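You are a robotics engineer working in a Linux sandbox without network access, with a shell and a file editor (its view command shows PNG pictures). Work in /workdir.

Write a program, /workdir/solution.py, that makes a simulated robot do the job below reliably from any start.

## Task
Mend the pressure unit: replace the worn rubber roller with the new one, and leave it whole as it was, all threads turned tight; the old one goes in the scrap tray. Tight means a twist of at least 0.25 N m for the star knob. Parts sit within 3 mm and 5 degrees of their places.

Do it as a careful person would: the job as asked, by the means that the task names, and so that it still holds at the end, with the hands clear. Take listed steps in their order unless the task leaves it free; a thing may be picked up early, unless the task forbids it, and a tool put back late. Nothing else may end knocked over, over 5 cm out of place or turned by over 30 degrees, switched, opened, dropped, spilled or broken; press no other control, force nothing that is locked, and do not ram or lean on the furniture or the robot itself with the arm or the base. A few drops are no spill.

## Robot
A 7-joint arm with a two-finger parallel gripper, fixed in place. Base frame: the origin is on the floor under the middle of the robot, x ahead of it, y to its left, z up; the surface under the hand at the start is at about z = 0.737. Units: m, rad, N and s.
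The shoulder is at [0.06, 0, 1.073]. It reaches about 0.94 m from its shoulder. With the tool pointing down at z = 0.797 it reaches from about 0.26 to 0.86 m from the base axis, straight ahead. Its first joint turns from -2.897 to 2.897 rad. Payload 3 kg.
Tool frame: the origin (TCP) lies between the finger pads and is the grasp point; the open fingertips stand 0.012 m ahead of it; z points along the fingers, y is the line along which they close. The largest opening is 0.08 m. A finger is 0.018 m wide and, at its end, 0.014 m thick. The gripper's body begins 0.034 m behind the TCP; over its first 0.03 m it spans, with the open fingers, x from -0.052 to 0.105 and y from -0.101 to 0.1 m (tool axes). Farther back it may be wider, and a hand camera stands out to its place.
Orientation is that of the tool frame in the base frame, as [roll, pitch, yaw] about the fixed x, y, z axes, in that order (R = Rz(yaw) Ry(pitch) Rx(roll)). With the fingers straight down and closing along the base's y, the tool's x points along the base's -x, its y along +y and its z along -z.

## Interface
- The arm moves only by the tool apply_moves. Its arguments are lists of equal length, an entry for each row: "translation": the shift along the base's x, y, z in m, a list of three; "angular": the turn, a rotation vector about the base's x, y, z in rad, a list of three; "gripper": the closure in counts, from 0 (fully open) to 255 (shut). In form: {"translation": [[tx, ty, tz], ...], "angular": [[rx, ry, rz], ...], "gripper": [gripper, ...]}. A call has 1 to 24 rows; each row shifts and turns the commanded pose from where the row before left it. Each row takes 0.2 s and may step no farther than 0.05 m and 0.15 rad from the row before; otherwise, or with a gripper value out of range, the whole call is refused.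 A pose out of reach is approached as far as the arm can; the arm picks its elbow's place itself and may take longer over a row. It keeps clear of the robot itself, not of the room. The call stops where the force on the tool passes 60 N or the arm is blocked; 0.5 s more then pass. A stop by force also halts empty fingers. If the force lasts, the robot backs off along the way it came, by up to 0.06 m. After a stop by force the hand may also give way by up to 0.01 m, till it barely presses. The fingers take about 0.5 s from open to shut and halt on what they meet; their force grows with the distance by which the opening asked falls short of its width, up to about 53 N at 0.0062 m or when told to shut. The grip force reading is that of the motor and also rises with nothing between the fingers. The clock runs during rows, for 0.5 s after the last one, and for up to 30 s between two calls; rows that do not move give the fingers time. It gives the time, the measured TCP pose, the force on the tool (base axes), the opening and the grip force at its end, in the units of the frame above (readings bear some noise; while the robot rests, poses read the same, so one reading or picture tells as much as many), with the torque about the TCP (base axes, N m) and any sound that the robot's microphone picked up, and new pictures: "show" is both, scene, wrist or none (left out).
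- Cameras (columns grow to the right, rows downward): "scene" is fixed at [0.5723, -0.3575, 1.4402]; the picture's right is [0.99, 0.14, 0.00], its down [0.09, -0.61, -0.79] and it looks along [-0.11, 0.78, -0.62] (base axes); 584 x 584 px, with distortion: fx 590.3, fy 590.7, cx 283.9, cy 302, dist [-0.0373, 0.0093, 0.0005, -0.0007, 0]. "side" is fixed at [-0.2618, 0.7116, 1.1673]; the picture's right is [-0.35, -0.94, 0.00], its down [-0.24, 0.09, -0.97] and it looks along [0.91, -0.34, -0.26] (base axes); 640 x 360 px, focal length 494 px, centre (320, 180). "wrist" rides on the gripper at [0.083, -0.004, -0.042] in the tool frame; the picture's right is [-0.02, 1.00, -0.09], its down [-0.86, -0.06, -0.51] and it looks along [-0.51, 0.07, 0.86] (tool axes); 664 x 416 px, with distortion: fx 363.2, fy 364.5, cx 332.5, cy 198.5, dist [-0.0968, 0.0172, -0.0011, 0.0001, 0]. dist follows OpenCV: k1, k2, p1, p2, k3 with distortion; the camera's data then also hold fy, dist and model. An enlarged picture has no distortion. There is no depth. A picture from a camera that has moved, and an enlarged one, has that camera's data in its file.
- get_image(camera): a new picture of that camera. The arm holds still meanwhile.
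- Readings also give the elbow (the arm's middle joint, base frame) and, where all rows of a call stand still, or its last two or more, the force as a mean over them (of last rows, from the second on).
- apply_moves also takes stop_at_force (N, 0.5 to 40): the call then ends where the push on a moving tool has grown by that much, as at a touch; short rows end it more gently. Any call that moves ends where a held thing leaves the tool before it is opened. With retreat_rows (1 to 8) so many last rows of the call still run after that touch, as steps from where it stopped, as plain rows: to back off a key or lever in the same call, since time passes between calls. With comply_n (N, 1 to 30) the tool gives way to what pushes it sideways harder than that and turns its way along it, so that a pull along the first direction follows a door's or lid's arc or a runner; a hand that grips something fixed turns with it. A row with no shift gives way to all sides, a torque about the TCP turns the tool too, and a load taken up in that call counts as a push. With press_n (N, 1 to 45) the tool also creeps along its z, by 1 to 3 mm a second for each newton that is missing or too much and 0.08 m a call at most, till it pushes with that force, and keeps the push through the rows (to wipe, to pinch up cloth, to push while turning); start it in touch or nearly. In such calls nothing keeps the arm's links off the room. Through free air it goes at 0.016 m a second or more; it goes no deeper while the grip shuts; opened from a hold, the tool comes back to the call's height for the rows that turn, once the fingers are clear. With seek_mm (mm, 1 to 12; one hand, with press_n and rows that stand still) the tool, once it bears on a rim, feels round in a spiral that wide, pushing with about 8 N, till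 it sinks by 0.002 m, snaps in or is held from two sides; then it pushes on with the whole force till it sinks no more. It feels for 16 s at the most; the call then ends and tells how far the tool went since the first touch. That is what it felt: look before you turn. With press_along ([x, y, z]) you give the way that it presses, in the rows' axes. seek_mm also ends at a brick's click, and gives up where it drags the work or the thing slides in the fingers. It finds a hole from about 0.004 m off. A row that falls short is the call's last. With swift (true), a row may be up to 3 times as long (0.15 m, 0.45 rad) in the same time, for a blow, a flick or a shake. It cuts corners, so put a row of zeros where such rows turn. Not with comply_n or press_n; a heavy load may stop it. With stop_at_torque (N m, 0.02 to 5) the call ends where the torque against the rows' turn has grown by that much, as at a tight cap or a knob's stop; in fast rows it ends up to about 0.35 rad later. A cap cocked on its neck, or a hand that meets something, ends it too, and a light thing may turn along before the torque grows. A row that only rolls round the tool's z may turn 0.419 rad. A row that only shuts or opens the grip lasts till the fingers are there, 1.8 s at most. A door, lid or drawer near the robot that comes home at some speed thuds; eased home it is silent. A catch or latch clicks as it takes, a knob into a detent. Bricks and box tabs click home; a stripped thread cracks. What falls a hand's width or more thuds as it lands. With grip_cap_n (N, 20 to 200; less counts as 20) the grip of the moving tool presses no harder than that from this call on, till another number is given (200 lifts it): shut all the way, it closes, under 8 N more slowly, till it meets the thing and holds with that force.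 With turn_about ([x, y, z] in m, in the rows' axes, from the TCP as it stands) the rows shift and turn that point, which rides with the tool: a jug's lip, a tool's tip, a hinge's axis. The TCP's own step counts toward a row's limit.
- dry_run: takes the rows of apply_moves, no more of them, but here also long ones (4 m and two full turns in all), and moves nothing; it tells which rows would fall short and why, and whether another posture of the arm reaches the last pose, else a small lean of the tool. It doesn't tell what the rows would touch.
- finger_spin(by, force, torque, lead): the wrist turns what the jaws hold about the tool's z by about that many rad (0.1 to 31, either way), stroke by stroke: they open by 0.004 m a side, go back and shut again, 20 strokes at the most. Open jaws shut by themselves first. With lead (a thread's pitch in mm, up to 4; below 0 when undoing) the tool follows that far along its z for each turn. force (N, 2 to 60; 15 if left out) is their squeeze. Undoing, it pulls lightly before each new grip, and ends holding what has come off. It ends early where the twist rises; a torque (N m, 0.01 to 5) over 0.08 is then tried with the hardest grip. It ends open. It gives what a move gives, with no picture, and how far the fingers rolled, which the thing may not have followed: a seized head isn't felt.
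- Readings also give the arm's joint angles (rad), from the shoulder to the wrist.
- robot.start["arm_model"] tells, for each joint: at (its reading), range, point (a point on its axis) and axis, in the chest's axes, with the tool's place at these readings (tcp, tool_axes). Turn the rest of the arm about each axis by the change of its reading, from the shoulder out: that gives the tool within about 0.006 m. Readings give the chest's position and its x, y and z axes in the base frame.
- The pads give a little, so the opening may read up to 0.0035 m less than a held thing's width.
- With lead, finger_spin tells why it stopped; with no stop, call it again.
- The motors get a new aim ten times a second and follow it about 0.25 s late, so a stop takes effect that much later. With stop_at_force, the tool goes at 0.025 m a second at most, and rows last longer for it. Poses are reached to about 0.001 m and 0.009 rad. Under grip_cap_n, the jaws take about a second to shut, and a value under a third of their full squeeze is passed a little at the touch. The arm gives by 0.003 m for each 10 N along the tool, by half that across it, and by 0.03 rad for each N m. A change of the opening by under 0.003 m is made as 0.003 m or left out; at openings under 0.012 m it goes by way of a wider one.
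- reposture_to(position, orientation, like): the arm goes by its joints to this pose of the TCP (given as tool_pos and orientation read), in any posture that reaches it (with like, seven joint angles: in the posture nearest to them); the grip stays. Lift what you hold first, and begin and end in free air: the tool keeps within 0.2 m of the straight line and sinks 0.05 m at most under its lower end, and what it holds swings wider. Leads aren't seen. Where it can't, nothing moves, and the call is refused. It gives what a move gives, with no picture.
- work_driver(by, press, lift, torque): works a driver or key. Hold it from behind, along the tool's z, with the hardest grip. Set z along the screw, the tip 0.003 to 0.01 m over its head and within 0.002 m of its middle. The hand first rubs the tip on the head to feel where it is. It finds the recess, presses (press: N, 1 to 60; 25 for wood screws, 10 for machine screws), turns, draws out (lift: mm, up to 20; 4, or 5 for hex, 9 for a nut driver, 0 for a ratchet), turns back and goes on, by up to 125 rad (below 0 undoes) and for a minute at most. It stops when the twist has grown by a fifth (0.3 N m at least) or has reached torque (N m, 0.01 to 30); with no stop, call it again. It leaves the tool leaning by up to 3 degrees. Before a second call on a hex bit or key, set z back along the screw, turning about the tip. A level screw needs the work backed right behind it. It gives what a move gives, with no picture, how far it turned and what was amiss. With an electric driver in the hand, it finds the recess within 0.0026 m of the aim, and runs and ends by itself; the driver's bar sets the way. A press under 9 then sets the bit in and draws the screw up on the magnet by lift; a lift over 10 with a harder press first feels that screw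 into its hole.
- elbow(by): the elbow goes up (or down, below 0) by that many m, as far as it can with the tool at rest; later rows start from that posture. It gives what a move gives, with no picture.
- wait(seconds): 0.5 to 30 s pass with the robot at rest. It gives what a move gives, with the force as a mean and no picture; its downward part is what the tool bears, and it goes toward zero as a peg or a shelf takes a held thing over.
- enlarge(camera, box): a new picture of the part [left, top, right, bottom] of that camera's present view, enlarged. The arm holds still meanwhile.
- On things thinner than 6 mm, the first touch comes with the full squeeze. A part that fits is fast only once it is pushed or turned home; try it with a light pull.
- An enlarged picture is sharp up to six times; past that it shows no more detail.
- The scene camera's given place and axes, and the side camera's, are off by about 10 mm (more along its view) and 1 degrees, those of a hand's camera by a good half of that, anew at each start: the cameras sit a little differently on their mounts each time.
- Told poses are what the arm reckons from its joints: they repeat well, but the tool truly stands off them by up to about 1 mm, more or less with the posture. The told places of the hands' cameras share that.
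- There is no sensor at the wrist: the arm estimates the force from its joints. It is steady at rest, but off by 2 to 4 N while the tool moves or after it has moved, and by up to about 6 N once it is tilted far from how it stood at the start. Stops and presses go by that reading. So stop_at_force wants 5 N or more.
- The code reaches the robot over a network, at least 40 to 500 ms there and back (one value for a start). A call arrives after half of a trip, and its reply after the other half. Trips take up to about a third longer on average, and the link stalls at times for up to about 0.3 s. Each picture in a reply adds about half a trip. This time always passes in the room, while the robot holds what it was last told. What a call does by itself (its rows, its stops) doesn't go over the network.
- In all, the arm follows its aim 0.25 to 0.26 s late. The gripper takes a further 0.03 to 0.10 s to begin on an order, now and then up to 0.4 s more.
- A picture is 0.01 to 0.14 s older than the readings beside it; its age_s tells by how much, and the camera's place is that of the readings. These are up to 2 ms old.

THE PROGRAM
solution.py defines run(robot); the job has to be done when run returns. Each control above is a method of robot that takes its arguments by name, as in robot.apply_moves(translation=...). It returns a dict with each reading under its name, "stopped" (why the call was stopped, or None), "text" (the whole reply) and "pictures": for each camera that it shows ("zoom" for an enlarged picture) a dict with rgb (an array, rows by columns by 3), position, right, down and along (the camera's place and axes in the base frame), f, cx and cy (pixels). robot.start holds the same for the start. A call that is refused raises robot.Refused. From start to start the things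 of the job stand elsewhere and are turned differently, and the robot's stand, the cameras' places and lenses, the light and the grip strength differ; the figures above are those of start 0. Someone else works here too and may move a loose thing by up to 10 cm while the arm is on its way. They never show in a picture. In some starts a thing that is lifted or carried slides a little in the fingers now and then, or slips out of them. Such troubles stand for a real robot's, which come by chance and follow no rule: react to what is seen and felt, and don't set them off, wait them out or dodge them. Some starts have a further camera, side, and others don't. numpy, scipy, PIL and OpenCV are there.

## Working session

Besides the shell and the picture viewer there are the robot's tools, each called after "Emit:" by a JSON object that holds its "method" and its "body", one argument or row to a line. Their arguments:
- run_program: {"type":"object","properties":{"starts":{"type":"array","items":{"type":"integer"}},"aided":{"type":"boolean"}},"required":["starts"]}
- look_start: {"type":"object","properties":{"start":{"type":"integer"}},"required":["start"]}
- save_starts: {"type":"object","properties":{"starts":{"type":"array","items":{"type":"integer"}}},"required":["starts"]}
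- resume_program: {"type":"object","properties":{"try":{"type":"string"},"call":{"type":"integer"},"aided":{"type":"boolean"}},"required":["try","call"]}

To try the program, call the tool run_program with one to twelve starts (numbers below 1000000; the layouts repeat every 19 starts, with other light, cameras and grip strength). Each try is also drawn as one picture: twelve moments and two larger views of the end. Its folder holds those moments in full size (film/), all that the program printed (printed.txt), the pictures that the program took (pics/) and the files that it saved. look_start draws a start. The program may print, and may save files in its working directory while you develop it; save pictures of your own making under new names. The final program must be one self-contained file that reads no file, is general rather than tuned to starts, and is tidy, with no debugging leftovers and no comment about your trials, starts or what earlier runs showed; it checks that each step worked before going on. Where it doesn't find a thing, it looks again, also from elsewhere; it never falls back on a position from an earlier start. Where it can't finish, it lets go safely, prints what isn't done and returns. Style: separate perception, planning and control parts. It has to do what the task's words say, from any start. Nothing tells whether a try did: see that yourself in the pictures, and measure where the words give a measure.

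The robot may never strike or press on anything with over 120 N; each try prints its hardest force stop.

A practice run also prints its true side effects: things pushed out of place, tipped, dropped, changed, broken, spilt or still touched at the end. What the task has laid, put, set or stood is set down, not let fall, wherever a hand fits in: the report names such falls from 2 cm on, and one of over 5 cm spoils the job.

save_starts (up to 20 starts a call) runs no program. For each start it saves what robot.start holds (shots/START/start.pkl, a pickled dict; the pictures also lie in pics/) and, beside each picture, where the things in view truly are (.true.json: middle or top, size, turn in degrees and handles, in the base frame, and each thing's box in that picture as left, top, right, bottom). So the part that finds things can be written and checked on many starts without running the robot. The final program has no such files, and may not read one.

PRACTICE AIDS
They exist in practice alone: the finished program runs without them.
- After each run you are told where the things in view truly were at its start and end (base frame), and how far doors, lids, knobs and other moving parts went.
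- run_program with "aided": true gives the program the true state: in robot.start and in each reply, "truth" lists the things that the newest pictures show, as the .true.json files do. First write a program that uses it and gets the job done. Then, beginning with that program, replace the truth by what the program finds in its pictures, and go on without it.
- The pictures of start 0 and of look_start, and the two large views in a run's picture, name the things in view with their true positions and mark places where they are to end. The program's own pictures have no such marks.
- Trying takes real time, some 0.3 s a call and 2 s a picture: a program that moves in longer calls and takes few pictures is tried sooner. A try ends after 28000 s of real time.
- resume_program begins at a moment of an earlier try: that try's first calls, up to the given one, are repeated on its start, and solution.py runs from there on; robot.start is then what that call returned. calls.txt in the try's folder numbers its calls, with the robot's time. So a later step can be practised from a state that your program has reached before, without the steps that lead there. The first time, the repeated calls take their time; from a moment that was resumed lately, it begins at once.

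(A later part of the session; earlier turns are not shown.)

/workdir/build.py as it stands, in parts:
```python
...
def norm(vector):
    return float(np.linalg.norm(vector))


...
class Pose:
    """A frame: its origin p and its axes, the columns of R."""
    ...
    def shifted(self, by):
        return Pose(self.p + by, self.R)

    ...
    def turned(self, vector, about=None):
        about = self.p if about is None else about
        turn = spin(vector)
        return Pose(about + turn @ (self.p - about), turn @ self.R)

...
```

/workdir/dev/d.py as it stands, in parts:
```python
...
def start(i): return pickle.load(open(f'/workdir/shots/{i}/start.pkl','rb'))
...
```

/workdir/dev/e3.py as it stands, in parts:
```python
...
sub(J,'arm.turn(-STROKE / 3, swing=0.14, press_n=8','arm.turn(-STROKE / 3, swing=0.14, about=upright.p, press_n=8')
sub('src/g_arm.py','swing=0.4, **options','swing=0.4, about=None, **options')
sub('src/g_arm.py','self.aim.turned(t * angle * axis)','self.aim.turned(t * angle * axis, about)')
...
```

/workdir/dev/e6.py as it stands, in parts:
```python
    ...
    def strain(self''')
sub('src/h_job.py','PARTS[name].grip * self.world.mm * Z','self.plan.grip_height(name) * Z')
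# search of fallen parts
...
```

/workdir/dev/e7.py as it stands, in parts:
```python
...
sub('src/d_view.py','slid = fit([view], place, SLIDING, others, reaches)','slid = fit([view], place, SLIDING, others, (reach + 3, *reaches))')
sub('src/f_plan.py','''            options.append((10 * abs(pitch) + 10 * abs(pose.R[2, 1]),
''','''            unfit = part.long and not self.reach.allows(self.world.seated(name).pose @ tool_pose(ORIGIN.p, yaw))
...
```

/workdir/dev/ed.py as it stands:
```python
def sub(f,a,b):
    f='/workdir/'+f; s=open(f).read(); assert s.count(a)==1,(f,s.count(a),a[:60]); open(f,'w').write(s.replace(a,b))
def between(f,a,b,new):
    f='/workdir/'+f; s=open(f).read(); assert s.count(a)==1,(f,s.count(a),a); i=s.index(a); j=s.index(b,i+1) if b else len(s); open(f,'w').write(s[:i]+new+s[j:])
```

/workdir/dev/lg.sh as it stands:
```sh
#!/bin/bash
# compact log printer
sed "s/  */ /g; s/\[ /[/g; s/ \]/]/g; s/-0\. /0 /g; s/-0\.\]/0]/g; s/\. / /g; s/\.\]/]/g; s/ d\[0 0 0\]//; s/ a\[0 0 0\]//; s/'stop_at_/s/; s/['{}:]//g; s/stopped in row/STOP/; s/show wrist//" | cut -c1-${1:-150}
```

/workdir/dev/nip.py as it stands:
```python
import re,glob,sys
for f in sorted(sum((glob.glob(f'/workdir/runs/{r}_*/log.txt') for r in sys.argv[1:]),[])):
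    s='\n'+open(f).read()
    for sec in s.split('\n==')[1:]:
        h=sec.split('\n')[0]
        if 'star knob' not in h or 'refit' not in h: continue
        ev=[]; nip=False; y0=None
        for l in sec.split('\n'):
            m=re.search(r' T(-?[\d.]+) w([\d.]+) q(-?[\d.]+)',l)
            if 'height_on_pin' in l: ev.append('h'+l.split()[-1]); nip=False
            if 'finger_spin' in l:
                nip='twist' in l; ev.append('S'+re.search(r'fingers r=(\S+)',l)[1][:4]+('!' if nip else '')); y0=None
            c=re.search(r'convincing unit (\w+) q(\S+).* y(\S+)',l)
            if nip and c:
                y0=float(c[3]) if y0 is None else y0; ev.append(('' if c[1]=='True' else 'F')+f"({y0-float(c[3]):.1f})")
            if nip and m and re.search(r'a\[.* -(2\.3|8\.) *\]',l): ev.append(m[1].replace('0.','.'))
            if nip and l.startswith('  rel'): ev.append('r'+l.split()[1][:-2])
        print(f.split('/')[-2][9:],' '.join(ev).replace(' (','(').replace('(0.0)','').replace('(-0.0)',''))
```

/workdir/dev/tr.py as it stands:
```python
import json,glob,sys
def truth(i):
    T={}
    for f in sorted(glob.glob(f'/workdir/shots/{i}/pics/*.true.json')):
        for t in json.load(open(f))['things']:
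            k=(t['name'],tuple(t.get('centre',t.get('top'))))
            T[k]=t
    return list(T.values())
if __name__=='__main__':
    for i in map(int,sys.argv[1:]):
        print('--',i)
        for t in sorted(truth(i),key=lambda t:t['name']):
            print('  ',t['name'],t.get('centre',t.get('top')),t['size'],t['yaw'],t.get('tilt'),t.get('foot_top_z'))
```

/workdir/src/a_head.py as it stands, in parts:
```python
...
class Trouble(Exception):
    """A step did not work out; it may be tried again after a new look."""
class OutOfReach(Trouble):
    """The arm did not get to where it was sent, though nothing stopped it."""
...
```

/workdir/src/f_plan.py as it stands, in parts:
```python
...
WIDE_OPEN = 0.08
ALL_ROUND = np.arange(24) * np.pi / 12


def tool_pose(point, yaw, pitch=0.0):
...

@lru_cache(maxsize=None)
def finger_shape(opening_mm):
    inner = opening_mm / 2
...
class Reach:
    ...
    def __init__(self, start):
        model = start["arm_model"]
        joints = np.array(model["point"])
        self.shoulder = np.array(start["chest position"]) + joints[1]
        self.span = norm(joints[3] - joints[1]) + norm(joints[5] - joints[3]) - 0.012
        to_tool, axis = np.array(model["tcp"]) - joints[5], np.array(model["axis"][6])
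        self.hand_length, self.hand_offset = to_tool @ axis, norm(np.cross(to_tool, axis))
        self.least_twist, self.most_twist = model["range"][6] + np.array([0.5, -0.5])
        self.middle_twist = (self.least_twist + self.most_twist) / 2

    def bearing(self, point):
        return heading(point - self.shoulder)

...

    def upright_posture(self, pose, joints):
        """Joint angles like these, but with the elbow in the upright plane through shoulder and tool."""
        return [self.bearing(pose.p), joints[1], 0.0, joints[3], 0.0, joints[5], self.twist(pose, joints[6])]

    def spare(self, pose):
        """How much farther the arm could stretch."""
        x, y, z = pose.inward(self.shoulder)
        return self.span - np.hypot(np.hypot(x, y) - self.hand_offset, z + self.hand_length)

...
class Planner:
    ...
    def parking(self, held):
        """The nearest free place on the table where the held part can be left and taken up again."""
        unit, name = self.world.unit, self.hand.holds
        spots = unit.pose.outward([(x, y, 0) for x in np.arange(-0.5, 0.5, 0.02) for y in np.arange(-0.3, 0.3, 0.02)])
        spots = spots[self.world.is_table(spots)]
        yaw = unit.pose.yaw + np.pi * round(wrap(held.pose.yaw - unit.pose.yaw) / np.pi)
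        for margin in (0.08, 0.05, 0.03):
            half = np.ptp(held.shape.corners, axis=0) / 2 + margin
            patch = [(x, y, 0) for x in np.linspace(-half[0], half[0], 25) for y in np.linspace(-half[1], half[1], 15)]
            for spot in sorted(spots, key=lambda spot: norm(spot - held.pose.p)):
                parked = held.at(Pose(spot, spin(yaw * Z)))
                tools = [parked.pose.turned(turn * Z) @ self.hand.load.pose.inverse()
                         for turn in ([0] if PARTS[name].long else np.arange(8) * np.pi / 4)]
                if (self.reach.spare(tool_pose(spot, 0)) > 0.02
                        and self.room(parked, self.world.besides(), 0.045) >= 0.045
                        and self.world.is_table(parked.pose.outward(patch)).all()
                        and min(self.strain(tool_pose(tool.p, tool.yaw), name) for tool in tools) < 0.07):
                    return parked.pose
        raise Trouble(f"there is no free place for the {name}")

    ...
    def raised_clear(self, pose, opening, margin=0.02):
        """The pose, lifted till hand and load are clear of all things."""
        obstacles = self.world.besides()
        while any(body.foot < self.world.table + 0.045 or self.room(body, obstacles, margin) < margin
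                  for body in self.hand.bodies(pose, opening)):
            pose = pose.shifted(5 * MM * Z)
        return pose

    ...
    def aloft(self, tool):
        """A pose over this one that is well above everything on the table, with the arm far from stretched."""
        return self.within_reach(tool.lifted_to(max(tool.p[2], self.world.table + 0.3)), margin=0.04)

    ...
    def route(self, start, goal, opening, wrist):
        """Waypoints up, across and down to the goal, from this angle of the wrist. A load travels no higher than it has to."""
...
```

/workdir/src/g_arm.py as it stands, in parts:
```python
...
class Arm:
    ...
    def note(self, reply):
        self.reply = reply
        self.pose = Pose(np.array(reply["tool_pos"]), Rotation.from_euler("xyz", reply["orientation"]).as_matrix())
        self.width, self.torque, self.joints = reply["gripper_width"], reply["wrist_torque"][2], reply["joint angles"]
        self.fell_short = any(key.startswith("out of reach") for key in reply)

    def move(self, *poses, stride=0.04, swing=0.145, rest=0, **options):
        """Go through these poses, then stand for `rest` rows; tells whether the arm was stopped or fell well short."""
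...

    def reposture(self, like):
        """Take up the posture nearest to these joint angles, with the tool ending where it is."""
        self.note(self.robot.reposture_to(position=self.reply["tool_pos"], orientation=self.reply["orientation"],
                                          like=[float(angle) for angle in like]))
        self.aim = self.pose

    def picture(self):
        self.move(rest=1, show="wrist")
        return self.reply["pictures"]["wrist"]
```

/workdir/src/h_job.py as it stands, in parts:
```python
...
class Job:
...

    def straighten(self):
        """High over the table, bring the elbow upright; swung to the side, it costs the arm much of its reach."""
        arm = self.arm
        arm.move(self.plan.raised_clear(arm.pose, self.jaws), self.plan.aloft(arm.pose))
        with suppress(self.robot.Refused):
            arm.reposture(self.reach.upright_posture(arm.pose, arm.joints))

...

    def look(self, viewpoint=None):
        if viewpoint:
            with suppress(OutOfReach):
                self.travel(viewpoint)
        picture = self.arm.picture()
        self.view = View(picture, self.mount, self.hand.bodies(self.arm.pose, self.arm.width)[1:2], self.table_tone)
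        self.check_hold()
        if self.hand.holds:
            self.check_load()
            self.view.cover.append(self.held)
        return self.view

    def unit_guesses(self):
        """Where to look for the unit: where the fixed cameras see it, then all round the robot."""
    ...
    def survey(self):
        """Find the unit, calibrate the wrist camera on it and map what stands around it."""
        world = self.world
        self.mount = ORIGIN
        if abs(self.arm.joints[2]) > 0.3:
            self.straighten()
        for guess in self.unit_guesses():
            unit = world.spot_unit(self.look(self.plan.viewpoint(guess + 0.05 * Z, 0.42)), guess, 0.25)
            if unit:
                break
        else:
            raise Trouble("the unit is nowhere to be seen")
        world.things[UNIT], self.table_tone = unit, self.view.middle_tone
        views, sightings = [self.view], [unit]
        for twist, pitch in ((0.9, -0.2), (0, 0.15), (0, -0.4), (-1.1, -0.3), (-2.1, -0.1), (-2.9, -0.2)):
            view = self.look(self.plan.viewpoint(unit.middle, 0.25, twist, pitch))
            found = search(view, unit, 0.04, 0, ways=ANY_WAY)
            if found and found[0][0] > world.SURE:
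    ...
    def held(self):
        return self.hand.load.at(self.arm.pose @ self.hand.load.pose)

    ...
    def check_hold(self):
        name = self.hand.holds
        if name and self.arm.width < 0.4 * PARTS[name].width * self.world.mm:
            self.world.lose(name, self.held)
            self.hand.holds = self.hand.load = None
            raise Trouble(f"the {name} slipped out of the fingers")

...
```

Emit:
{"method": "resume_program", "body": {
  "try": "031_start107",
  "call": 2
}}

```text
start 107: the program ran to its end; ended at 31 s after 5 calls; force stops 0; side effects: none; picture: runs/038_start107/film.png
truly, at the start (base frame, m): new roller middle [0.357, 0.59, 0.751], turned 162.0 degrees; steel roller middle [0.16, 0.696, 0.776], turned 6.0 degrees; steel roller middle [0.205, 0.701, 0.776], turned 6.0 degrees; bridge plate middle [0.152, 0.696, 0.808], turned 6.0 degrees; finger guard middle [0.152, 0.696, 0.808], turned 6.0 degrees; star knob middle [0.059, 0.686, 0.831], turned 125.0 degrees; star knob middle [0.245, 0.706, 0.83], turned 6.0 degrees; worn rubber roller middle [0.103, 0.69, 0.769], turned 6.0 degrees; scrap top [0.481, 0.695, 0.737], turned 3.0 degrees
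truly, at the end (base frame, m): new roller middle [0.357, 0.59, 0.751], turned 162.0 degrees; steel roller middle [0.16, 0.696, 0.776], turned 6.0 degrees; steel roller middle [0.205, 0.701, 0.776], turned 6.0 degrees; bridge plate middle [0.152, 0.696, 0.808], turned 6.0 degrees; finger guard middle [0.152, 0.696, 0.808], turned 6.0 degrees; star knob middle [0.059, 0.686, 0.831], turned 125.0 degrees; star knob middle [0.245, 0.706, 0.83], turned 6.0 degrees; worn rubber roller middle [0.103, 0.69, 0.769], turned 6.0 degrees; scrap top [0.481, 0.695, 0.737], turned 3.0 degrees
S [0.3, -1.32, 1.03, 2.22, 1.03, 1.82, 0.7] [-0.093, 0.4092, 1.1223] [-0.24, -0.02, 1.19] None
[-0.09323421  0.40972638  1.12263257] [ 3.13743379e+00  2.09252860e-03 -2.75550573e+00]
REF [1.0, -0.3, 0.0, 0.8, 0.0, 1.1, 0.0] [0.23 0.26 1.86] it found no way there; nothing moved
REF [0.3, -0.3, 1.03, 0.8, 0.0, 1.1, 0.0] [-0.01  0.45  1.78] it found no way there; nothing moved
OK [0.47, -0.85, 1.54, 1.26, 0.38, 1.54, 0.95] [-0.4772, 0.3694, 1.268] [-0.19, -0.03, 1.28] None
OK [0.94, -0.3, 0.02, 0.81, 0.04, 1.1, -0.02] [0.2263, 0.2584, 1.8573] [0.05, -0.01, 1.4] None
OK [1.0, -0.3, -0.0, 2.3, 0.0, 1.14, -0.0] [0.3071, 0.3852, 1.1075] [0.05, -0.01, 1.4] None
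```

```bash
cd /workdir; cat runs/027_start107/printed.txt | cut -c1-400 | head -40; ls runs | sed -n 1,200p | tr '\n' ' ' | cut -c1-1500; grep -n "dry_run" -B3 -A3 runs/027_start107/solution.py | head -40
```

```text
[-0.0933, 0.4099, 1.1221] [3.14, 0.002, -2.756] [0.307, -1.311, 1.03, 2.224, 1.021, 1.81, 0.698] [-0.2419, -0.0211, 1.1949]
dict_keys(['stopped', 'text', 'would fall short', 'pictures']) would fall short: row 4, 5, 6, 7, 8 (row 4: the arm would meet the robot's body; short by 0.018 m and 0.035 rad; another posture of the arm reaches the last pose)
dict_keys(['stopped', 'text', 'clock', 'tool_pos', 'orientation', 'ft_force', 'wrist_torque', 'gripper_width', 'grasp_force', 'joint angles', 'elbow', 'out of reach, approached as far as the arm can', "joints allow a turn about the tool's z of", 'chest position', 'chest axes', 'pictures']) clock: 19.4
tool_pos: [-0.0244, 0.4922, 1.1223]
orientation: [3.141, -0.004, -2.587]
ft_force: [-0.8, -2.9, 0.5]
wrist_torque: [0.17, -0.2, -0.06]
gripper_width: 0.08
grasp_force: 0.0
joint angles: [-0.127, -1.44, 1.054, 2.019, 1.206, 1.97, 0.332]
elbow: [-0.236, 0.1101, 1.155]
out of reach, approached as far as the arm can: row 4 (row 4: the arm would meet the robot's body; short by 0.018 m and 0.035 rad)
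joints allow a turn about the tool's z of: [0.0, -0.175]
chest position: [-0.0, 0.0002, 1.0728]
chest axes: [[1.0, -0.0001, 0.0], [0.0001, 1.0, 0.0], [0.0, 0.0, 1.0]] None
cpu 0 calls 2 pics 0
002_start0 003_start0 004_start0 005_start0 006_start0 007_start0 008_start0 009_start0 010_start1 010_start10 010_start2 010_start5 010_start7 010_start9 011_start1 012_start1 013_start1 013_start12 013_start2 013_start3 013_start4 013_start5 013_start6 013_start9 014_start19 014_start21 014_start23 014_start26 014_start27 014_start29 014_start30 014_start32 014_start33 014_start34 015_start23 016_start33 017_start33 018_start34 019_start11 019_start13 019_start14 019_start16 019_start17 019_start18 019_start22 019_start8 020_start8 021_start8 022_start17 023_start100 023_start101 023_start102 023_start103 023_start104 023_start105 023_start106 023_start107 023_start108 023_start109 024_start100 025_start100 026_start100 027_start107 029_start100 030_start103 030_start107 030_start110 030_start111 030_start112 030_start113 030_start114 030_start115 030_start116 030_start117 031_start103 031_start107 031_start110 031_start112 031_start113 032_start107 033_start107 034_start107 035_start107 037_start107 038_start107 
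1825-def _run(robot):
1826-    s=robot.start; print(s['tool_pos'],s['orientation'],s['joint angles'],s['elbow'])
1827-    kw=dict(translation=[[0.02,0.024,0]]*8,angular=[[0,0,0.05]]*8,gripper=[0]*8)
1828:    r=robot.dry_run(**kw); print(r.keys(),r['text'])
1829-    r=robot.apply_moves(**kw); print(r.keys(),r['text'],r['stopped'])
```

```bash
cd /workdir; python - <<'E'
import sys; sys.path.insert(0,'dev')
from ed import *
sub('src/f_plan.py','''        model = start["arm_model"]
        joints = np.array(model["point"])
        self.shoulder = np.array(start["chest position"]) + joints[1]
''','''        self.model = model = start["arm_model"]
        joints, self.chest = np.array(model["point"]), np.array(start["chest position"])
        self.shoulder = self.chest + joints[1]
''')
between('src/f_plan.py','    def upright_posture(self','    def spare(','''    def tool_at(self, posture):
        """The tool's pose for these joint angles."""
        model = self.model
        pose = Pose(np.array(model["tcp"]), np.array(model["tool_axes"]).T)
        for k in reversed(range(7)):
            pose = pose.turned((posture[k] - model["at"][k]) * np.array(model["axis"][k]), np.array(model["point"][k]))
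        return pose.shifted(self.chest)

''')
sub('src/f_plan.py','''ALL_ROUND = np.arange(24) * np.pi / 12
''','''ALL_ROUND = np.arange(24) * np.pi / 12
FRONT = 1.8             # beyond this bearing the arm comes near the post on the robot's stand
''')
sub('src/f_plan.py','''@lru_cache(maxsize=None)
def finger_shape''','''def high_posture(turn, roll=0.0, reared=False):
    """Joint angles with the elbow up, and the tool either pointing down from well above the table or reared overhead."""
    return [float(turn), -0.3, float(roll), 0.8 if reared else 2.3, 0.0, 1.14, 0.0]


@lru_cache(maxsize=None)
def finger_shape''')
sub('src/f_plan.py','''key=lambda spot: norm(spot - held.pose.p)):''','''key=lambda spot: (abs(self.reach.bearing(spot)) > FRONT, norm(spot - held.pose.p))):''')
between('src/g_arm.py','    def reposture(self','    def picture(','''    def reposture(self, pose, posture):
        """Go by the joints to this pose and posture; tells whether the robot found a way."""
        orientation = Rotation.from_matrix(pose.R).as_euler("xyz")
        try:
            self.note(self.robot.reposture_to(position=pose.p.tolist(), orientation=orientation.tolist(), like=posture))
        except self.robot.Refused:
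            return False
        self.aim = self.pose
        return True

''')
between('src/h_job.py','    def straighten(self):','    def look(','''    def face(self, point):
        """Turn toward this point with the elbow up. If the stand's post is in the way, rear the arm up to pass it."""
        arm, turn = self.arm, 0.7 * self.reach.bearing(point)
        arm.move(self.plan.raised_clear(arm.pose, self.jaws), self.plan.aloft(arm.pose))
        facing = high_posture(turn)
        if not (arm.reposture(self.reach.tool_at(facing), facing) or self.hand.holds):
            for posture in (high_posture(arm.joints[0], arm.joints[2], reared=True), high_posture(turn, reared=True), facing):
                arm.reposture(self.reach.tool_at(posture), posture)

    def travel(self, goal, second_try=False):
        """Go through free air to the goal. If the arm falls short of it, try once more from a fresh posture."""
        arm = self.arm
        stopped = arm.move(*self.plan.route(arm.aim, goal, self.jaws, arm.joints[6]), stride=0.03 if self.hand.load else 0.045)
        self.check_hold()
        if not stopped:
            return
        if not arm.fell_short:
            raise Trouble("the arm was stopped on its way")
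        if second_try:
            raise OutOfReach("the arm doesn't reach its goal")
        self.face(goal.p)
        self.travel(goal, second_try=True)

''')
sub('src/h_job.py','''        if abs(self.arm.joints[2]) > 0.3:
            self.straighten()
        for guess in self.unit_guesses():
''','''        for guess in self.unit_guesses():
            if abs(self.reach.bearing(self.arm.pose.p)) > FRONT:
                self.face(guess)
''')
E
dev/mk.sh tap; for s in 103 110 113; do echo == $s; n=$(grep -n "isn't seen where" runs/031_start$s/log.txt | head -1 | cut -d: -f1); sed -n "$((n-7)),$((n+7))p" runs/031_start$s/log.txt | dev/lg.sh 130; done;  python dev/nip.py 031
```

```text
== 103
Trying again, as the first star knob didnt go onto the unit.
 #357 t618 n1 d[0.5 -0.3 0.5] g103 sforce 20 -> p[-15 518.3 802] y-119.8 F[0.5 0.3 0.3] T-0.16 w47.8 q0.98 e-1
 #358 t619 n2 g0 -> p[-15 518.3 802] y-119.8 F[0.5 0.4 0.2] T-0.17 w79.7 q0.98 e-1
 #359 t623 n14 d[-1.3 -1.3 4.8] a[-6.8 -2.3 102.1] g0 -> p[-16.5 516.6 807.5] y-17.6 F[1.3 -0.1 0.4] T-0.09 w79.7 q-0.84 e-6
 #360 t624 n1 g0  -> p[-16.1 516.2 807] y-17.8 F[1.9 0.3 0.8] T-0.04 w79.7 q-0.84 e-6
 v52 
 * convincing first star knob False q0.26 c0.76 [-14.7 520.7 733.9] y-150.16 t0.0 s0.945
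The first star knob isnt seen where it was; looking for it.
 * convincing first star knob True q0.91 c0.84 [-14.3 519.5 733.4] y-132.27 t0.0 s0.945
 #361 t625 n1 d[1.9 2.5 0] g0 -> p[-14.2 519 807] y-17.8 F[0.1 0.8 -0.1] T-0.08 w79.7 q-0.85 e-6
 #362 t626 n1 g0  -> p[-14.2 519 807] y-17.8 F[0.2 0.9 0] T-0.08 w79.7 q-0.85 e-6
 v53 
 * convincing first star knob True q0.86 c0.83 [-14.3 519.5 733.3] y-132.14 t0.0 s0.945
 #363 t628 n2 d[0 0 -27.1] g103 -> p[-13.7 519.3 780.4] y-17.8 F[1.2 0.2 0.3] T-0.02 w47.8 q-0.81 e-6
 #364 t629 n5 d[0 0 -22.9] g103 sforce 10 -> p[-14.2 518.8 757.6] y-17.8 F[1.1 0.9 1.5] T0.01 w47.8 q-0.78 e-6
== 110
 * convincing first star knob True q0.82 c0.99 [473.6 424.9 822.7] y-19.74 t0.0 s0.995
 * height_on_pin first star knob -0.36
== refit second star knob call 388 t 849
 #389 t853 n12 d[174.7 -230.5 -81.3] a[0 0 7.2] g98 -> p[648.3 195.6 810.7] y-127.3 F[0 2.1 -0.1] T-0.14 w49.6 q-0.63 e1
 #390 t854 n1 g98  -> p[648.3 195.9 811] y-127.3 F[-0.1 2 -0.1] T-0.14 w49.6 q-0.63 e1
 v47 
 * convincing second star knob False q0.19 c0.93 [648.1 195.7 737] y-170.93 t0.0 s0.995
The second star knob isnt seen where it was; looking for it.
 * convincing second star knob True q0.93 c0.96 [648.2 195.1 736.9] y-145.86 t0.0 s0.995
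 #391 t856 n2 d[-0.2 -0.1 -26.8] g98 -> p[649.1 196.1 784.3] y-127.3 F[0.2 2.3 -1.9] T-0.11 w49.6 q-0.64 e1
 #392 t858 n5 d[0 0 -23.2] g98 sforce 10 -> p[648.4 196.1 761.7] y-127.3 F[-1.8 1.2 -1.5] T0.06 w49.6 q-0.64 e1
 #393 t859 n1 d[-0.1 -0.6 -0.2] a[-0.1 0 0.2] g98 -> p[648.8 195.4 762] y-126.8 F[-1.2 1.9 -0.9] T0.0 w49.6 q-0.64 e1
 #394 t860 n1 d[-0.4 -0.2 -0.4] a[-0.1 0 -0.1] g98 -> p[647.8 194.9 760.9] y-126.8 F[-1.1 2.4 0.1] T-0.04 w49.6 q-0.64 e1
 #395 t861 n2 g255 -> p[647.7 195.2 761] y-126.8 F[-3.2 3.4 -0.7] T0.0 w36.5 q-0.64 e1
 #396 t864 n11 d[-18.5 112.7 131.7] a[-0.1 0 -24.8] g255 -> p[629.3 307.9 892.2] y-151.5 F[-2.3 3.1 -1.2] T-0.15 w36.5 q-0.04 e1
== 113
 * convincing first star knob True q0.89 c0.94 [74.5 520.2 817.3] y24.29 t0.0 s0.933
 * height_on_pin first star knob -0.83
== refit second star knob call 349 t 771
 #350 t775 n14 d[266.5 48.6 -85.6] a[0 0 96.2] g105 -> p[340.2 568 800.9] y4.7 F[-0.6 -1.3 -3] T0.2 w47.1 q-1.78 e-9
 #351 t776 n1 g105  -> p[340.1 567.8 800.7] y4.6 F[-0.1 -1.4 -3] T0.2 w47.1 q-1.77 e-9
 v46 
 * convincing second star knob False q0.33 c0.77 [338.9 567.8 737.8] y-54.37 t0.0 s0.933
The second star knob isnt seen where it was; looking for it.
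 * convincing second star knob True q0.87 c0.83 [339.8 569 737.5] y-71.55 t0.0 s0.933
 #352 t778 n2 d[-0.3 0.2 -17.1] g105 -> p[339.4 568.6 783.8] y4.6 F[1.8 -2.4 -0.3] T0.11 w47.1 q-1.76 e-9
 #353 t780 n5 d[0 0 -22.9] g105 sforce 10 -> p[339.8 568.3 760] y4.6 F[-1.1 -3.4 -3.1] T0.17 w47.1 q-1.75 e-9
 #354 t780 n1 d[0 0.4 0.1] a[0 0.1 0.1] g105 -> p[339.7 568.4 760.2] y4.6 F[-1.1 -3.3 -3.2] T0.17 w47.1 q-1.75 e-9
 #355 t781 n1 d[0.1 0.4 0] a[0 0.1 0.1] g105 -> p[339.8 568.4 760.2] y4.6 F[-1.2 -3.3 -3.2] T0.17 w47.1 q-1.75 e-9
 #356 t782 n1 d[0 0.4 0] a[0 0.1 0.1] g105 -> p[339.5 570 760.4] y4.6 F[0.5 -2.7 -3.1] T0.16 w47.1 q-1.76 e-9
 #357 t783 n1 d[0.2 -0.6 -0.1] a[-0.2 -0.1 0.1] g105 -> p[339.8 568.2 760.1] y4.6 F[0.1 -1.6 -1.9] T0.13 w47.1 q-1.75 e-9
103 h5.53 S12.5 h3.18 S12.5 h1.05 S6.12! .24 .33(0.6) .16(2.1) .03(3.6)(3.9) h-0.29
103 h5.27 S12.5 h2.79 S12.5 h0.72 S6.47! .14 .22(0.3) .35(0.9) .17(1.7) .44(4.0)(4.1) h-0.45
110 h7.13 S12.5 h4.59 S12.5 h1.98 S12.5 h-0.37 S1.55! .11 .25(0.3) .57(0.5) .38(0.6) .48(1.0)(0.8) h-0.36
110 h7.03 S12.5 h4.6 S12.5 h2.11 S12.5 h-0.4 S1.51! .23 .66(0.1) .36(0.3) .52(1.1)(0.9) h-0.71
112 h7.55 S12.5 h5.97 S12.5 h3.01 S12.5 h0.49 S6.87! .37 -.08 .21(0.1) .4 .24(0.1) .43(0.1) .16(0.3) .31(0.3) .79(0.3) .8(0.3)(0.3) h-0.56
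112 h8.14 S12.5 h5.59 S12.5 h3.34 S12.5 h0.75 S6.30! .43 .46 .71 .72(-0.2) h-0.39
113 h6.68 S12.5 h4.14 S12.5 h1.95 S12.5 h-0.68 S0.20! .47 .54(0.5) .7(0.6) .61(1.4)(1.6) h-0.83
113 h6.61 S12.5 h4.27 S12.5 h1.89 S12.5 h-0.6 S0.19! .36 .39(-0.1) .47(0.2) .4(1.2) .59(1.5)(1.8) h-0.51
```

```bash
cd /workdir; s=103; n=$(grep -n "didn't go onto" runs/031_start$s/log.txt | head -1 | cut -d: -f1); m=$(grep -n "== refit first star" runs/031_start$s/log.txt | cut -d: -f1); sed -n "$m,$((n))p" runs/031_start$s/log.txt | dev/lg.sh 130 | sed 's/ q-\?[0-9.]* e-\?[0-9]*$//' | awk 'NR<=42 || NR%4==0'
```

```text
== refit first star knob call 285 t 527
 #286 t530 n13 d[-181 -35.5 -49.1] a[0 0 83.4] g75 -> p[-13.6 512.6 806.9] y-18.0 F[0.1 0.4 1] T-0.03 w55.9
 #287 t531 n1 g75  -> p[-13.4 512.5 807.2] y-18.0 F[0.7 0 0.5] T-0.09 w55.9
 v35 
 * convincing first star knob True q0.87 c0.86 [-12 512.2 733.2] y-91.33 t0.0 s0.945
 #288 t532 n2 d[2 -0.4 -27.1] g103 -> p[-12.2 511.9 780.3] y-17.5 F[-0.6 -1 0.3] T-0.09 w48.1
 #289 t534 n5 d[0 0 -22.9] g103 sforce 10 -> p[-11.9 512.7 756.9] y-17.5 F[0.9 -1.4 0.9] T-0.04 w48.1
 #290 t535 n2 g255 -> p[-11.9 512.6 757] y-17.5 F[1 -1.4 0.9] T-0.03 w34.8
 #291 t539 n14 d[85.8 39.7 126.7] a[0.2 -0.1 -74] g255 -> p[74.5 552.8 883.3] y-91.5 F[-0.9 0.2 -2.1] T-0.05 w34.8
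 #292 t540 n1 g255  -> p[74.4 552.4 883.6] y-91.4 F[-0.5 -0.2 -1.2] T-0.05 w34.8
 v36 
 * see_load 0.71 [4.7 0.7 -3] [-2.8 8.2 -41]
 * convincing unit True q0.79 c1.00 [166.2 548.3 734] y-2.70 t0.0 s0.945
 #293 t546 n23 d[-1.6 -4.3 -23.1] a[0 0 165.3] g255 -> p[72.6 548.3 860] y73.4 F[-0.5 -0.3 0.6] T0.0 w34.8
 #294 t546 n1 d[0 0 -5] g255 -> p[72.4 548.6 856.1] y73.3 F[-0.3 -0.5 0.4] T0.0 w34.8
 #295 t547 n1 d[0 -0.3 -0.4] a[0 -0.1 0.4] g255 -> p[72.3 548.4 855.1] y73.9 F[-1.2 -0.3 0] T0.05 w34.8
 #296 t548 n1 d[0 -0.2 0.2] a[0 -0.1 0] g255 -> p[72.3 548.3 855.1] y73.8 F[-1.3 -0.4 0] T0.07 w34.8
 #297 t550 n9 d[0 0 -24.3] g255 sforce 10 -> p[71.8 547.6 851.5] y73.8 F[1.2 0 2.1] T-0.16 w34.8 q-2.54 STOP 5 the force on the to
 #298 t550 n1 g255  -> p[71.8 547.7 851.5] y73.8 F[1.3 0.3 0.6] T-0.16 w34.8
 v37 
 * see_load 0.78 [0 0.6 -0.3] [-3 0 -20.4]
 * height_over 6.7
 #299 t551 n1 d[0 0 3] g255 -> p[72.1 547.7 854] y73.8 F[-0.2 -0.2 -0.7] T-0.13 w34.8
 #300 t552 n1 d[2 0.5 0] a[-0.1 -0.2 0.1] g255 -> p[74.1 548.6 854] y73.8 F[-1.1 -0.1 -0.1] T-0.07 w34.8
 #301 t554 n8 d[0 0 -23.2] g255 sforce 10 -> p[73.8 548.9 851.3] y73.9 F[-1.7 -0.8 1] T-0.03 w34.8 q-2.53 STOP 4 the force on the 
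 #302 t554 n1 g255  -> p[74.7 548.2 851.5] y73.9 F[-0.2 0.1 -0.6] T-0.05 w34.8
 v38 
 * see_load 0.72 [0 0.5 -0.2] [-3 -0.1 -20.3]
 * height_over 6.7
 #303 t556 n1 d[0 0 3] g255 -> p[74.7 548.3 854.2] y73.9 F[0.4 -1.4 -0.3] T-0.1 w34.8
 #304 t556 n1 d[-2.1 0.5 0] a[0 0.1 0] g255 -> p[72 548.9 854.4] y73.9 F[0.8 -1.5 -1.3] T-0.13 w34.8
 #305 t558 n8 d[0 0 -23.6] g255 sforce 10 -> p[71.8 549.1 851.2] y73.9 F[0.5 -0.2 1.6] T-0.13 w34.8 q-2.53 STOP 4 the force on the
 #306 t558 n1 g255  -> p[71.8 549.1 851.2] y73.9 F[0.1 -0.3 1.2] T-0.12 w34.8
 v39 
 * see_load 0.83 [0 0.4 -0.4] [-3 -0.1 -20.2]
 * height_over 6.4
 #307 t559 n1 d[0 0 3] g255 -> p[72 549.2 853.7] y73.9 F[0.4 0.1 -0.3] T-0.03 w34.8
 #308 t560 n1 d[-0.1 -2.2 0] a[0.1 0.2 0] g255 -> p[72 546.9 853.8] y73.9 F[0.1 -0.5 1.3] T-0.08 w34.8
 #309 t562 n8 d[0 0 -23] g255 sforce 10 -> p[72.1 547.3 851.2] y73.9 F[-0.4 -0.3 -0.6] T-0.01 w34.8 q-2.53 STOP 4 the force on the
 #310 t562 n1 g255  -> p[71.9 546.6 851.3] y73.9 F[1.3 0.7 -0.2] T-0.07 w34.8
 v40 
 * see_load 0.78 [0 0.5 -0.7] [-3 -0.1 -20.5]
 #311 t563 n1 d[0 0 3] g255 -> p[72 546.4 854.3] y73.9 F[-1 0.3 -0.6] T-0.12 w34.8
 v41 
 #316 t568 n1 d[-1.8 -1.5 0] a[0.1 0.2 0] g255 -> p[71 547.4 853.6] y73.9 F[1.2 -1.4 -0.5] T-0.13 w34.8
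 * see_load 0.80 [0 0.4 -0.4] [-3 0 -20.1]
 #321 t574 n8 d[0 0 -22.9] g255 sforce 10 -> p[72.9 546.9 850.7] y73.9 F[1.5 0.7 -0.4] T-0.13 w34.8 q-2.52 STOP 4 the force on the
 * height_over 6.0
 #326 t579 n1 g255  -> p[75.3 549.2 850.8] y73.9 F[0.4 1.1 1.2] T-0.05 w34.8
 #327 t580 n1 d[0 0 3] g255 -> p[74.9 549 853.8] y73.9 F[0 0.5 1.1] T-0.08 w34.8
 v45 
 #332 t584 n1 d[2.2 -3.9 0] a[-0.1 0.2 0] g255 -> p[72.1 544.7 853.5] y73.9 F[-0.7 0.1 -0.6] T-0.07 w34.8
 * see_load 0.80 [0 0.1 -0.6] [-3 0 -20.5]
 #337 t590 n8 d[0 0 -22.8] g255 sforce 10 -> p[72.9 550.7 850.6] y73.9 F[1.4 -0.6 0.7] T0.02 w34.8 q-2.52 STOP 4 the force on the 
 * height_over 5.9
 #342 t595 n1 g255  -> p[69.7 546.8 850.6] y73.8 F[0 -0.8 0.2] T-0.02 w34.8
 #343 t596 n1 d[0 0 3] g255 -> p[69.6 546.8 853] y73.8 F[0.6 -1 0.6] T-0.06 w34.8
 v49 
 #348 t603 n14 d[-46.2 -14.8 12.7] a[-1.5 3.6 -100.7] g255 -> p[28.5 531.5 869.4] y-26.7 F[1.1 -0.5 0.3] T-0.1 w34.8
 * see_load 0.93 [0 0.7 -0.8] [-5.7 0 -38.6]
 * see_load 0.90 [0 0.6 -0.9] [0 -0.1 -0.2]
 #354 t614 n2 g103 -> p[-15.5 518.6 756.5] y-119.8 F[0.2 0.3 -0.2] T0.03 w47.8
```

```bash
cd /workdir; s=103; n=$(grep -n "#364 " runs/031_start$s/log.txt | head -1 | cut -d: -f1); sed -n "$((n+1)),$((n+18))p" runs/031_start$s/log.txt | dev/lg.sh 130 | sed 's/ q-\?[0-9.]* e-\?[0-9]*$//'; grep -n "def see_load" -A28 src/*.py | cut -d- -f3- ; grep -n "def follow" -A22 src/e_world.py | cut -d- -f2-; cat dev/sv.py; grep -n "PARTS = " -B14 -A12 src/c_things.py | cut -d- -f2-
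```

```text
 #365 t630 n1 d[-0.1 0.4 -0.5] a[-0.1 -0.2 0.1] g103 -> p[-14.3 519.2 756.2] y-17.8 F[0.9 -1.1 1] T-0.01 w47.8
 #366 t631 n2 g255 -> p[-14.2 519.3 756.3] y-17.8 F[0.7 -1 1.1] T-0.01 w34.8
 #367 t635 n14 d[88 33.5 127.4] a[-0.1 -0.2 -73.6] g255 -> p[73.5 552.6 883.7] y-91.4 F[0.2 -1.2 -1] T-0.04 w34.8
 #368 t635 n1 g255  -> p[73.5 552.5 883.6] y-91.4 F[0 -1 -0.6] T-0.1 w34.8
 v54 
 * see_load 0.62 [0 0.3 0.7] [0 -0.2 0]
 * convincing unit True q0.78 c1.00 [166.3 549.4 733.8] y-3.07 t0.0 s0.945
 #369 t641 n23 d[0.2 1.7 -20.8] a[0 0 165.3] g255 -> p[73.8 554.6 863.3] y73.6 F[0.7 -1.6 0.3] T-0.03 w34.8
 #370 t642 n1 d[0 0 -5] g255 -> p[73.9 554.5 858.1] y73.7 F[1 0.7 1] T-0.01 w34.8
 #371 t644 n9 d[0 0 -24.9] g255 sforce 10 -> p[73.7 555.4 844.8] y74.0 F[1.4 0.5 0.2] T0.02 w34.8 q-2.54 STOP 8 the force on the t
 * height_over -1.1
 #372 t646 n10 a[0 0 -80.2] g255 press_n 7, storque 0.5 -> p[74.2 554.8 844.5] y-6.2 F[0.4 -1 6.3] T0.03 w34.8
 #373 t649 n2 g103 -> p[74.2 554.8 844.5] y-6.3 F[0.5 -0.3 1] T0.01 w47.8
 #374 t650 n3 d[0 0 45] g103 -> p[73.3 554.5 887.2] y-6.3 F[0.5 0.1 0.3] T-0.11 w47.8
 #375 t651 n2 g255 -> p[73.2 554.4 887] y-6.3 F[0.1 -0.3 0.5] T-0.07 w0.0
 #376 t654 n12 d[-0.4 -0.5 -5.9] a[0.1 -0.1 -85.3] g103 -> p[73.5 554.8 881.3] y-91.8 F[1 -0.3 0.4] T0.03 w47.5
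 #377 t655 n1 g103  -> p[73.5 554.8 881.3] y-91.7 F[1.2 -0.3 0.6] T0.03 w47.5
 v55 
src/e_world.py:55:def see_load(view, name, body, tool):
    """The held part as the picture shows it, or None. Between the pads it mostly sinks, but may also pivot."""
    ahead, across, down = tool.R.T
    axis = body.pose.R[:, 2]
    yaws, twist = (np.arange(3) * PARTS[name].symmetry / 3, 0.3) if name in KNOBS else ([0], 0.01)
    for play, pitches, enough in ((0.3 * MM, [0], 0.55), (4 * MM, [0, -0.15, 0.15, -0.3, 0.3], 0.65)):
        ways = freedoms([play * ahead, 2 * MM * across, 4 * MM * down], [0.03 * across, twist * axis])
        starts = [body.at(body.pose.turned(yaw * axis).turned(pitch * across, tool.p).shifted(sunk * down))
                  for sunk, pitch, yaw in product((0, 4 * MM, -4 * MM, 8 * MM), pitches, yaws)]
        quality, seen = ranked(view, [fit([view], start, ways, (), (16, 12, 8, 5, 3, 2)) for start in starts])[0]
        if quality > enough:
            return seen
    return None


def bare_table(view, around):
    """The pixels of the smooth, unbroken surface on which most of the points `around` lie."""
    _, regions = cv2.connectedComponents(cv2.erode(1 - view.busy, np.ones((9, 9))))
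    pixels = view.project(around)
    votes = np.bincount(view.read(regions, pixels[view.frames(pixels)]), minlength=2)[1:]
    return np.isin(regions, 1 + np.flatnonzero(votes > max(0.15 * votes.sum(), 5)))


class World:
    """What is known: where the things are, which parts are on the unit and where the table is bare."""

    SURE = 0.55

    def __init__(self):
180:    def follow(self, name, view):
        """Refine a thing's pose from where it is believed to be; tells whether it was there."""
        before, others = self.things[name], self.besides(name)
        if name == TRAY:
            return colour_share(view, before, "blue", others) > 0.8
        fits = [fit([view], before.at(before.pose.turned(turn * Z)), FLOATING, others, reaches)
                for turn in ((0, np.pi) if name == BRIDGE else (0,)) for reaches in ((4, 3, 2), (14, 10, 6, 3, 2))]
        quality, found = ranked(view, fits, others)[0]
        there = self.convincing(name, view, quality, found, 0.42 if norm(found.middle - before.middle) < 3 * MM else self.SURE)
        if there:
            self.things[name] = found.resting_on(before.foot)
        return there

    def candidates(self, name, view, model, radius, symmetry, ways, admits):
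        """Places where the picture may show this thing, lying like the model; as (support, body), the best first."""
        colour, others = PARTS[name].colour if name in PARTS else "any", self.besides(name)
        blur = np.ones((int(min(np.ptp(model.shape.corners[:, 1]), 0.06) / view.pixel_size(model.middle)) | 1,) * 2)
        mask = cv2.dilate(view.busy, blur) & cv2.morphologyEx(view.coloured(colour), cv2.MORPH_CLOSE, blur)
        found = search(view, model, radius, symmetry, others, ways,
                       lambda middles: (view.read(mask, view.project(middles)) > 0) & admits(middles))
        return [entry for entry in found if visible_share(view, entry[1], others) > (0.4 if model.size > 0.05 else 0.6)]

    def seek(self, name, view, near, radius):
from d import *
# sv.py run cols scale ks...
ims=[]
for k in sys.argv[4:]:
    run,k=k.split(':') if ':' in k else (sys.argv[1],k)
    raw=k.endswith('r'); v=load(run,int(k.rstrip('r')))
    ims.append(draw(v,[] if raw else list(v.world.things.values())+([v.held] if v.held else []),float(sys.argv[3]),f'{run} v{k}'))
grid(ims,int(sys.argv[2]))
    """A part that can be taken off the unit."""
    shape: Shape
    colour: str
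    width: float        # between the fingers
    grip: float         # height of the grasp over its foot
    seat: float         # height of its foot over the table when it is fitted
    entry: float        # the same where it just meets the top of its pin
    symmetry: float     # the turn about its z after which it looks the same; 0 if it is round
    tips: tuple         # the rolls about its x in which it can also come to rest
    long: bool = False


ROLLER = cylinder(27, 0, 38, 1.0) + bore(11.1, 0, 38)
RING = cylinder(14, 0, 14, 1.0) + bore(13.1, 0, 14, count=36) + bore(7.1, 0, 14)
74:PARTS = {
    **dict.fromkeys(KNOBS, Part(knob_shape(), "dark", 37.6, 24.5, 86.6, STUD_TOP, np.pi / 3, (1.15, np.pi / 2, np.pi))),
    GUARD: Part(guard_shape(), "any", 47, 16, 69, STUD_TOP - 15, np.pi, (np.pi / 2, np.pi), long=True),
    BRIDGE: Part(bridge_shape(), "any", 36, 12, 72, STUD_TOP, 2 * np.pi, (np.pi / 2,), long=True),
    COLLAR: Part(RING, "any", 28, 14, 57, AXLE_TOP, 0, (np.pi / 2,)),
    WORN: Part(ROLLER, "dark", 54, 34, 19, AXLE_TOP, 0, (np.pi / 2,)),
    NEW: Part(ROLLER, "red", 54, 34, 19, AXLE_TOP, 0, (np.pi / 2,)),
}


def seat_place(name, rubber_axle):
    """Where the foot of a fitted part is in the unit's frame, in mm."""
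    along = STUDS[KNOBS.index(name)] if name in KNOBS else 0 if PARTS[name].long else rubber_axle
```

```bash
cd /workdir; cat dev/d.py | head -60; cd dev; python sv.py 031_start103 2 1 36 36r 54 54r; ls -t /tmp/*.png ../*.png *.png 2>/dev/null | head -3
```

```text
import glob,pickle,sys,time,json
sys.path.insert(0,'/workdir/dev')
exec(compile(''.join(open(f).read() for f in sorted(glob.glob('/workdir/src/*.py'))),'/workdir/build.py','exec'))
open('/workdir/build.py','w').write(''.join(open(f).read() for f in sorted(glob.glob('/workdir/src/*.py'))))
from PIL import Image
from tr import truth
np.set_printoptions(precision=2,suppress=True,linewidth=200)
def draw(v,bodies,k=1,text=''):
    im=cv2.resize(v.rgb,None,fx=k,fy=k,interpolation=cv2.INTER_CUBIC if k>=1 else cv2.INTER_AREA)
    for b in bodies:
        P,px,n=v.outline(b,[o for o in bodies if o is not b])
        for p in px:
            q=np.round((p+0.5)*k-0.5).astype(int); cv2.circle(im,tuple(q.tolist()),int(k>=1),(255,0,255),-1)
    cv2.putText(im,text,(3,12),0,0.45,(0,255,255),1)
    return im
def grid(ims,cols,out='/workdir/view/a.png'):
    h=max(i.shape[0] for i in ims); w=max(i.shape[1] for i in ims)
    W=np.zeros((h*((len(ims)+cols-1)//cols),w*cols,3),np.uint8)
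    for j,i in enumerate(ims): W[h*(j//cols):h*(j//cols)+i.shape[0],w*(j%cols):w*(j%cols)+i.shape[1]]=i
    Image.fromarray(W).save(out)
def start(i): return pickle.load(open(f'/workdir/shots/{i}/start.pkl','rb'))
def load(run,k):
    st=pickle.load(open(glob.glob(f'/workdir/runs/{run}/v{k:03d}.pkl')[0],'rb'))
    w=World(); w.table,w.axle,w.fitted=st['table'],st['axle'],st['fitted']
    def B(n,b):
        sh=PARTS[n].shape if n in PARTS else unit_shape(w.axle,w.fitted) if n==UNIT else leaflet_shape() if n==LEAFLET else tray_shape(*(b[3][:2]/MM))
        return Body(sh,Pose(b[0],b[1]),b[2])
    w.things={n:B(n,b) for n,b in st['things'].items()}
    pic={**st['pic'],'rgb':cv2.imdecode(st['pic']['rgb'],1)}; tool=Pose(*st['tool'])
    v=View(pic,Pose(*st['mount']),[Body(finger_shape(round(st['width']/MM)),tool)])
    v.tool,v.world,v.st=tool,w,st; v.holds=st['holds']; v.load=v.held=None
    if st['load']: v.load=B(st['holds'],st['load']); v.held=v.load.at(tool@v.load.pose)
    return v
/tmp/m.png
```

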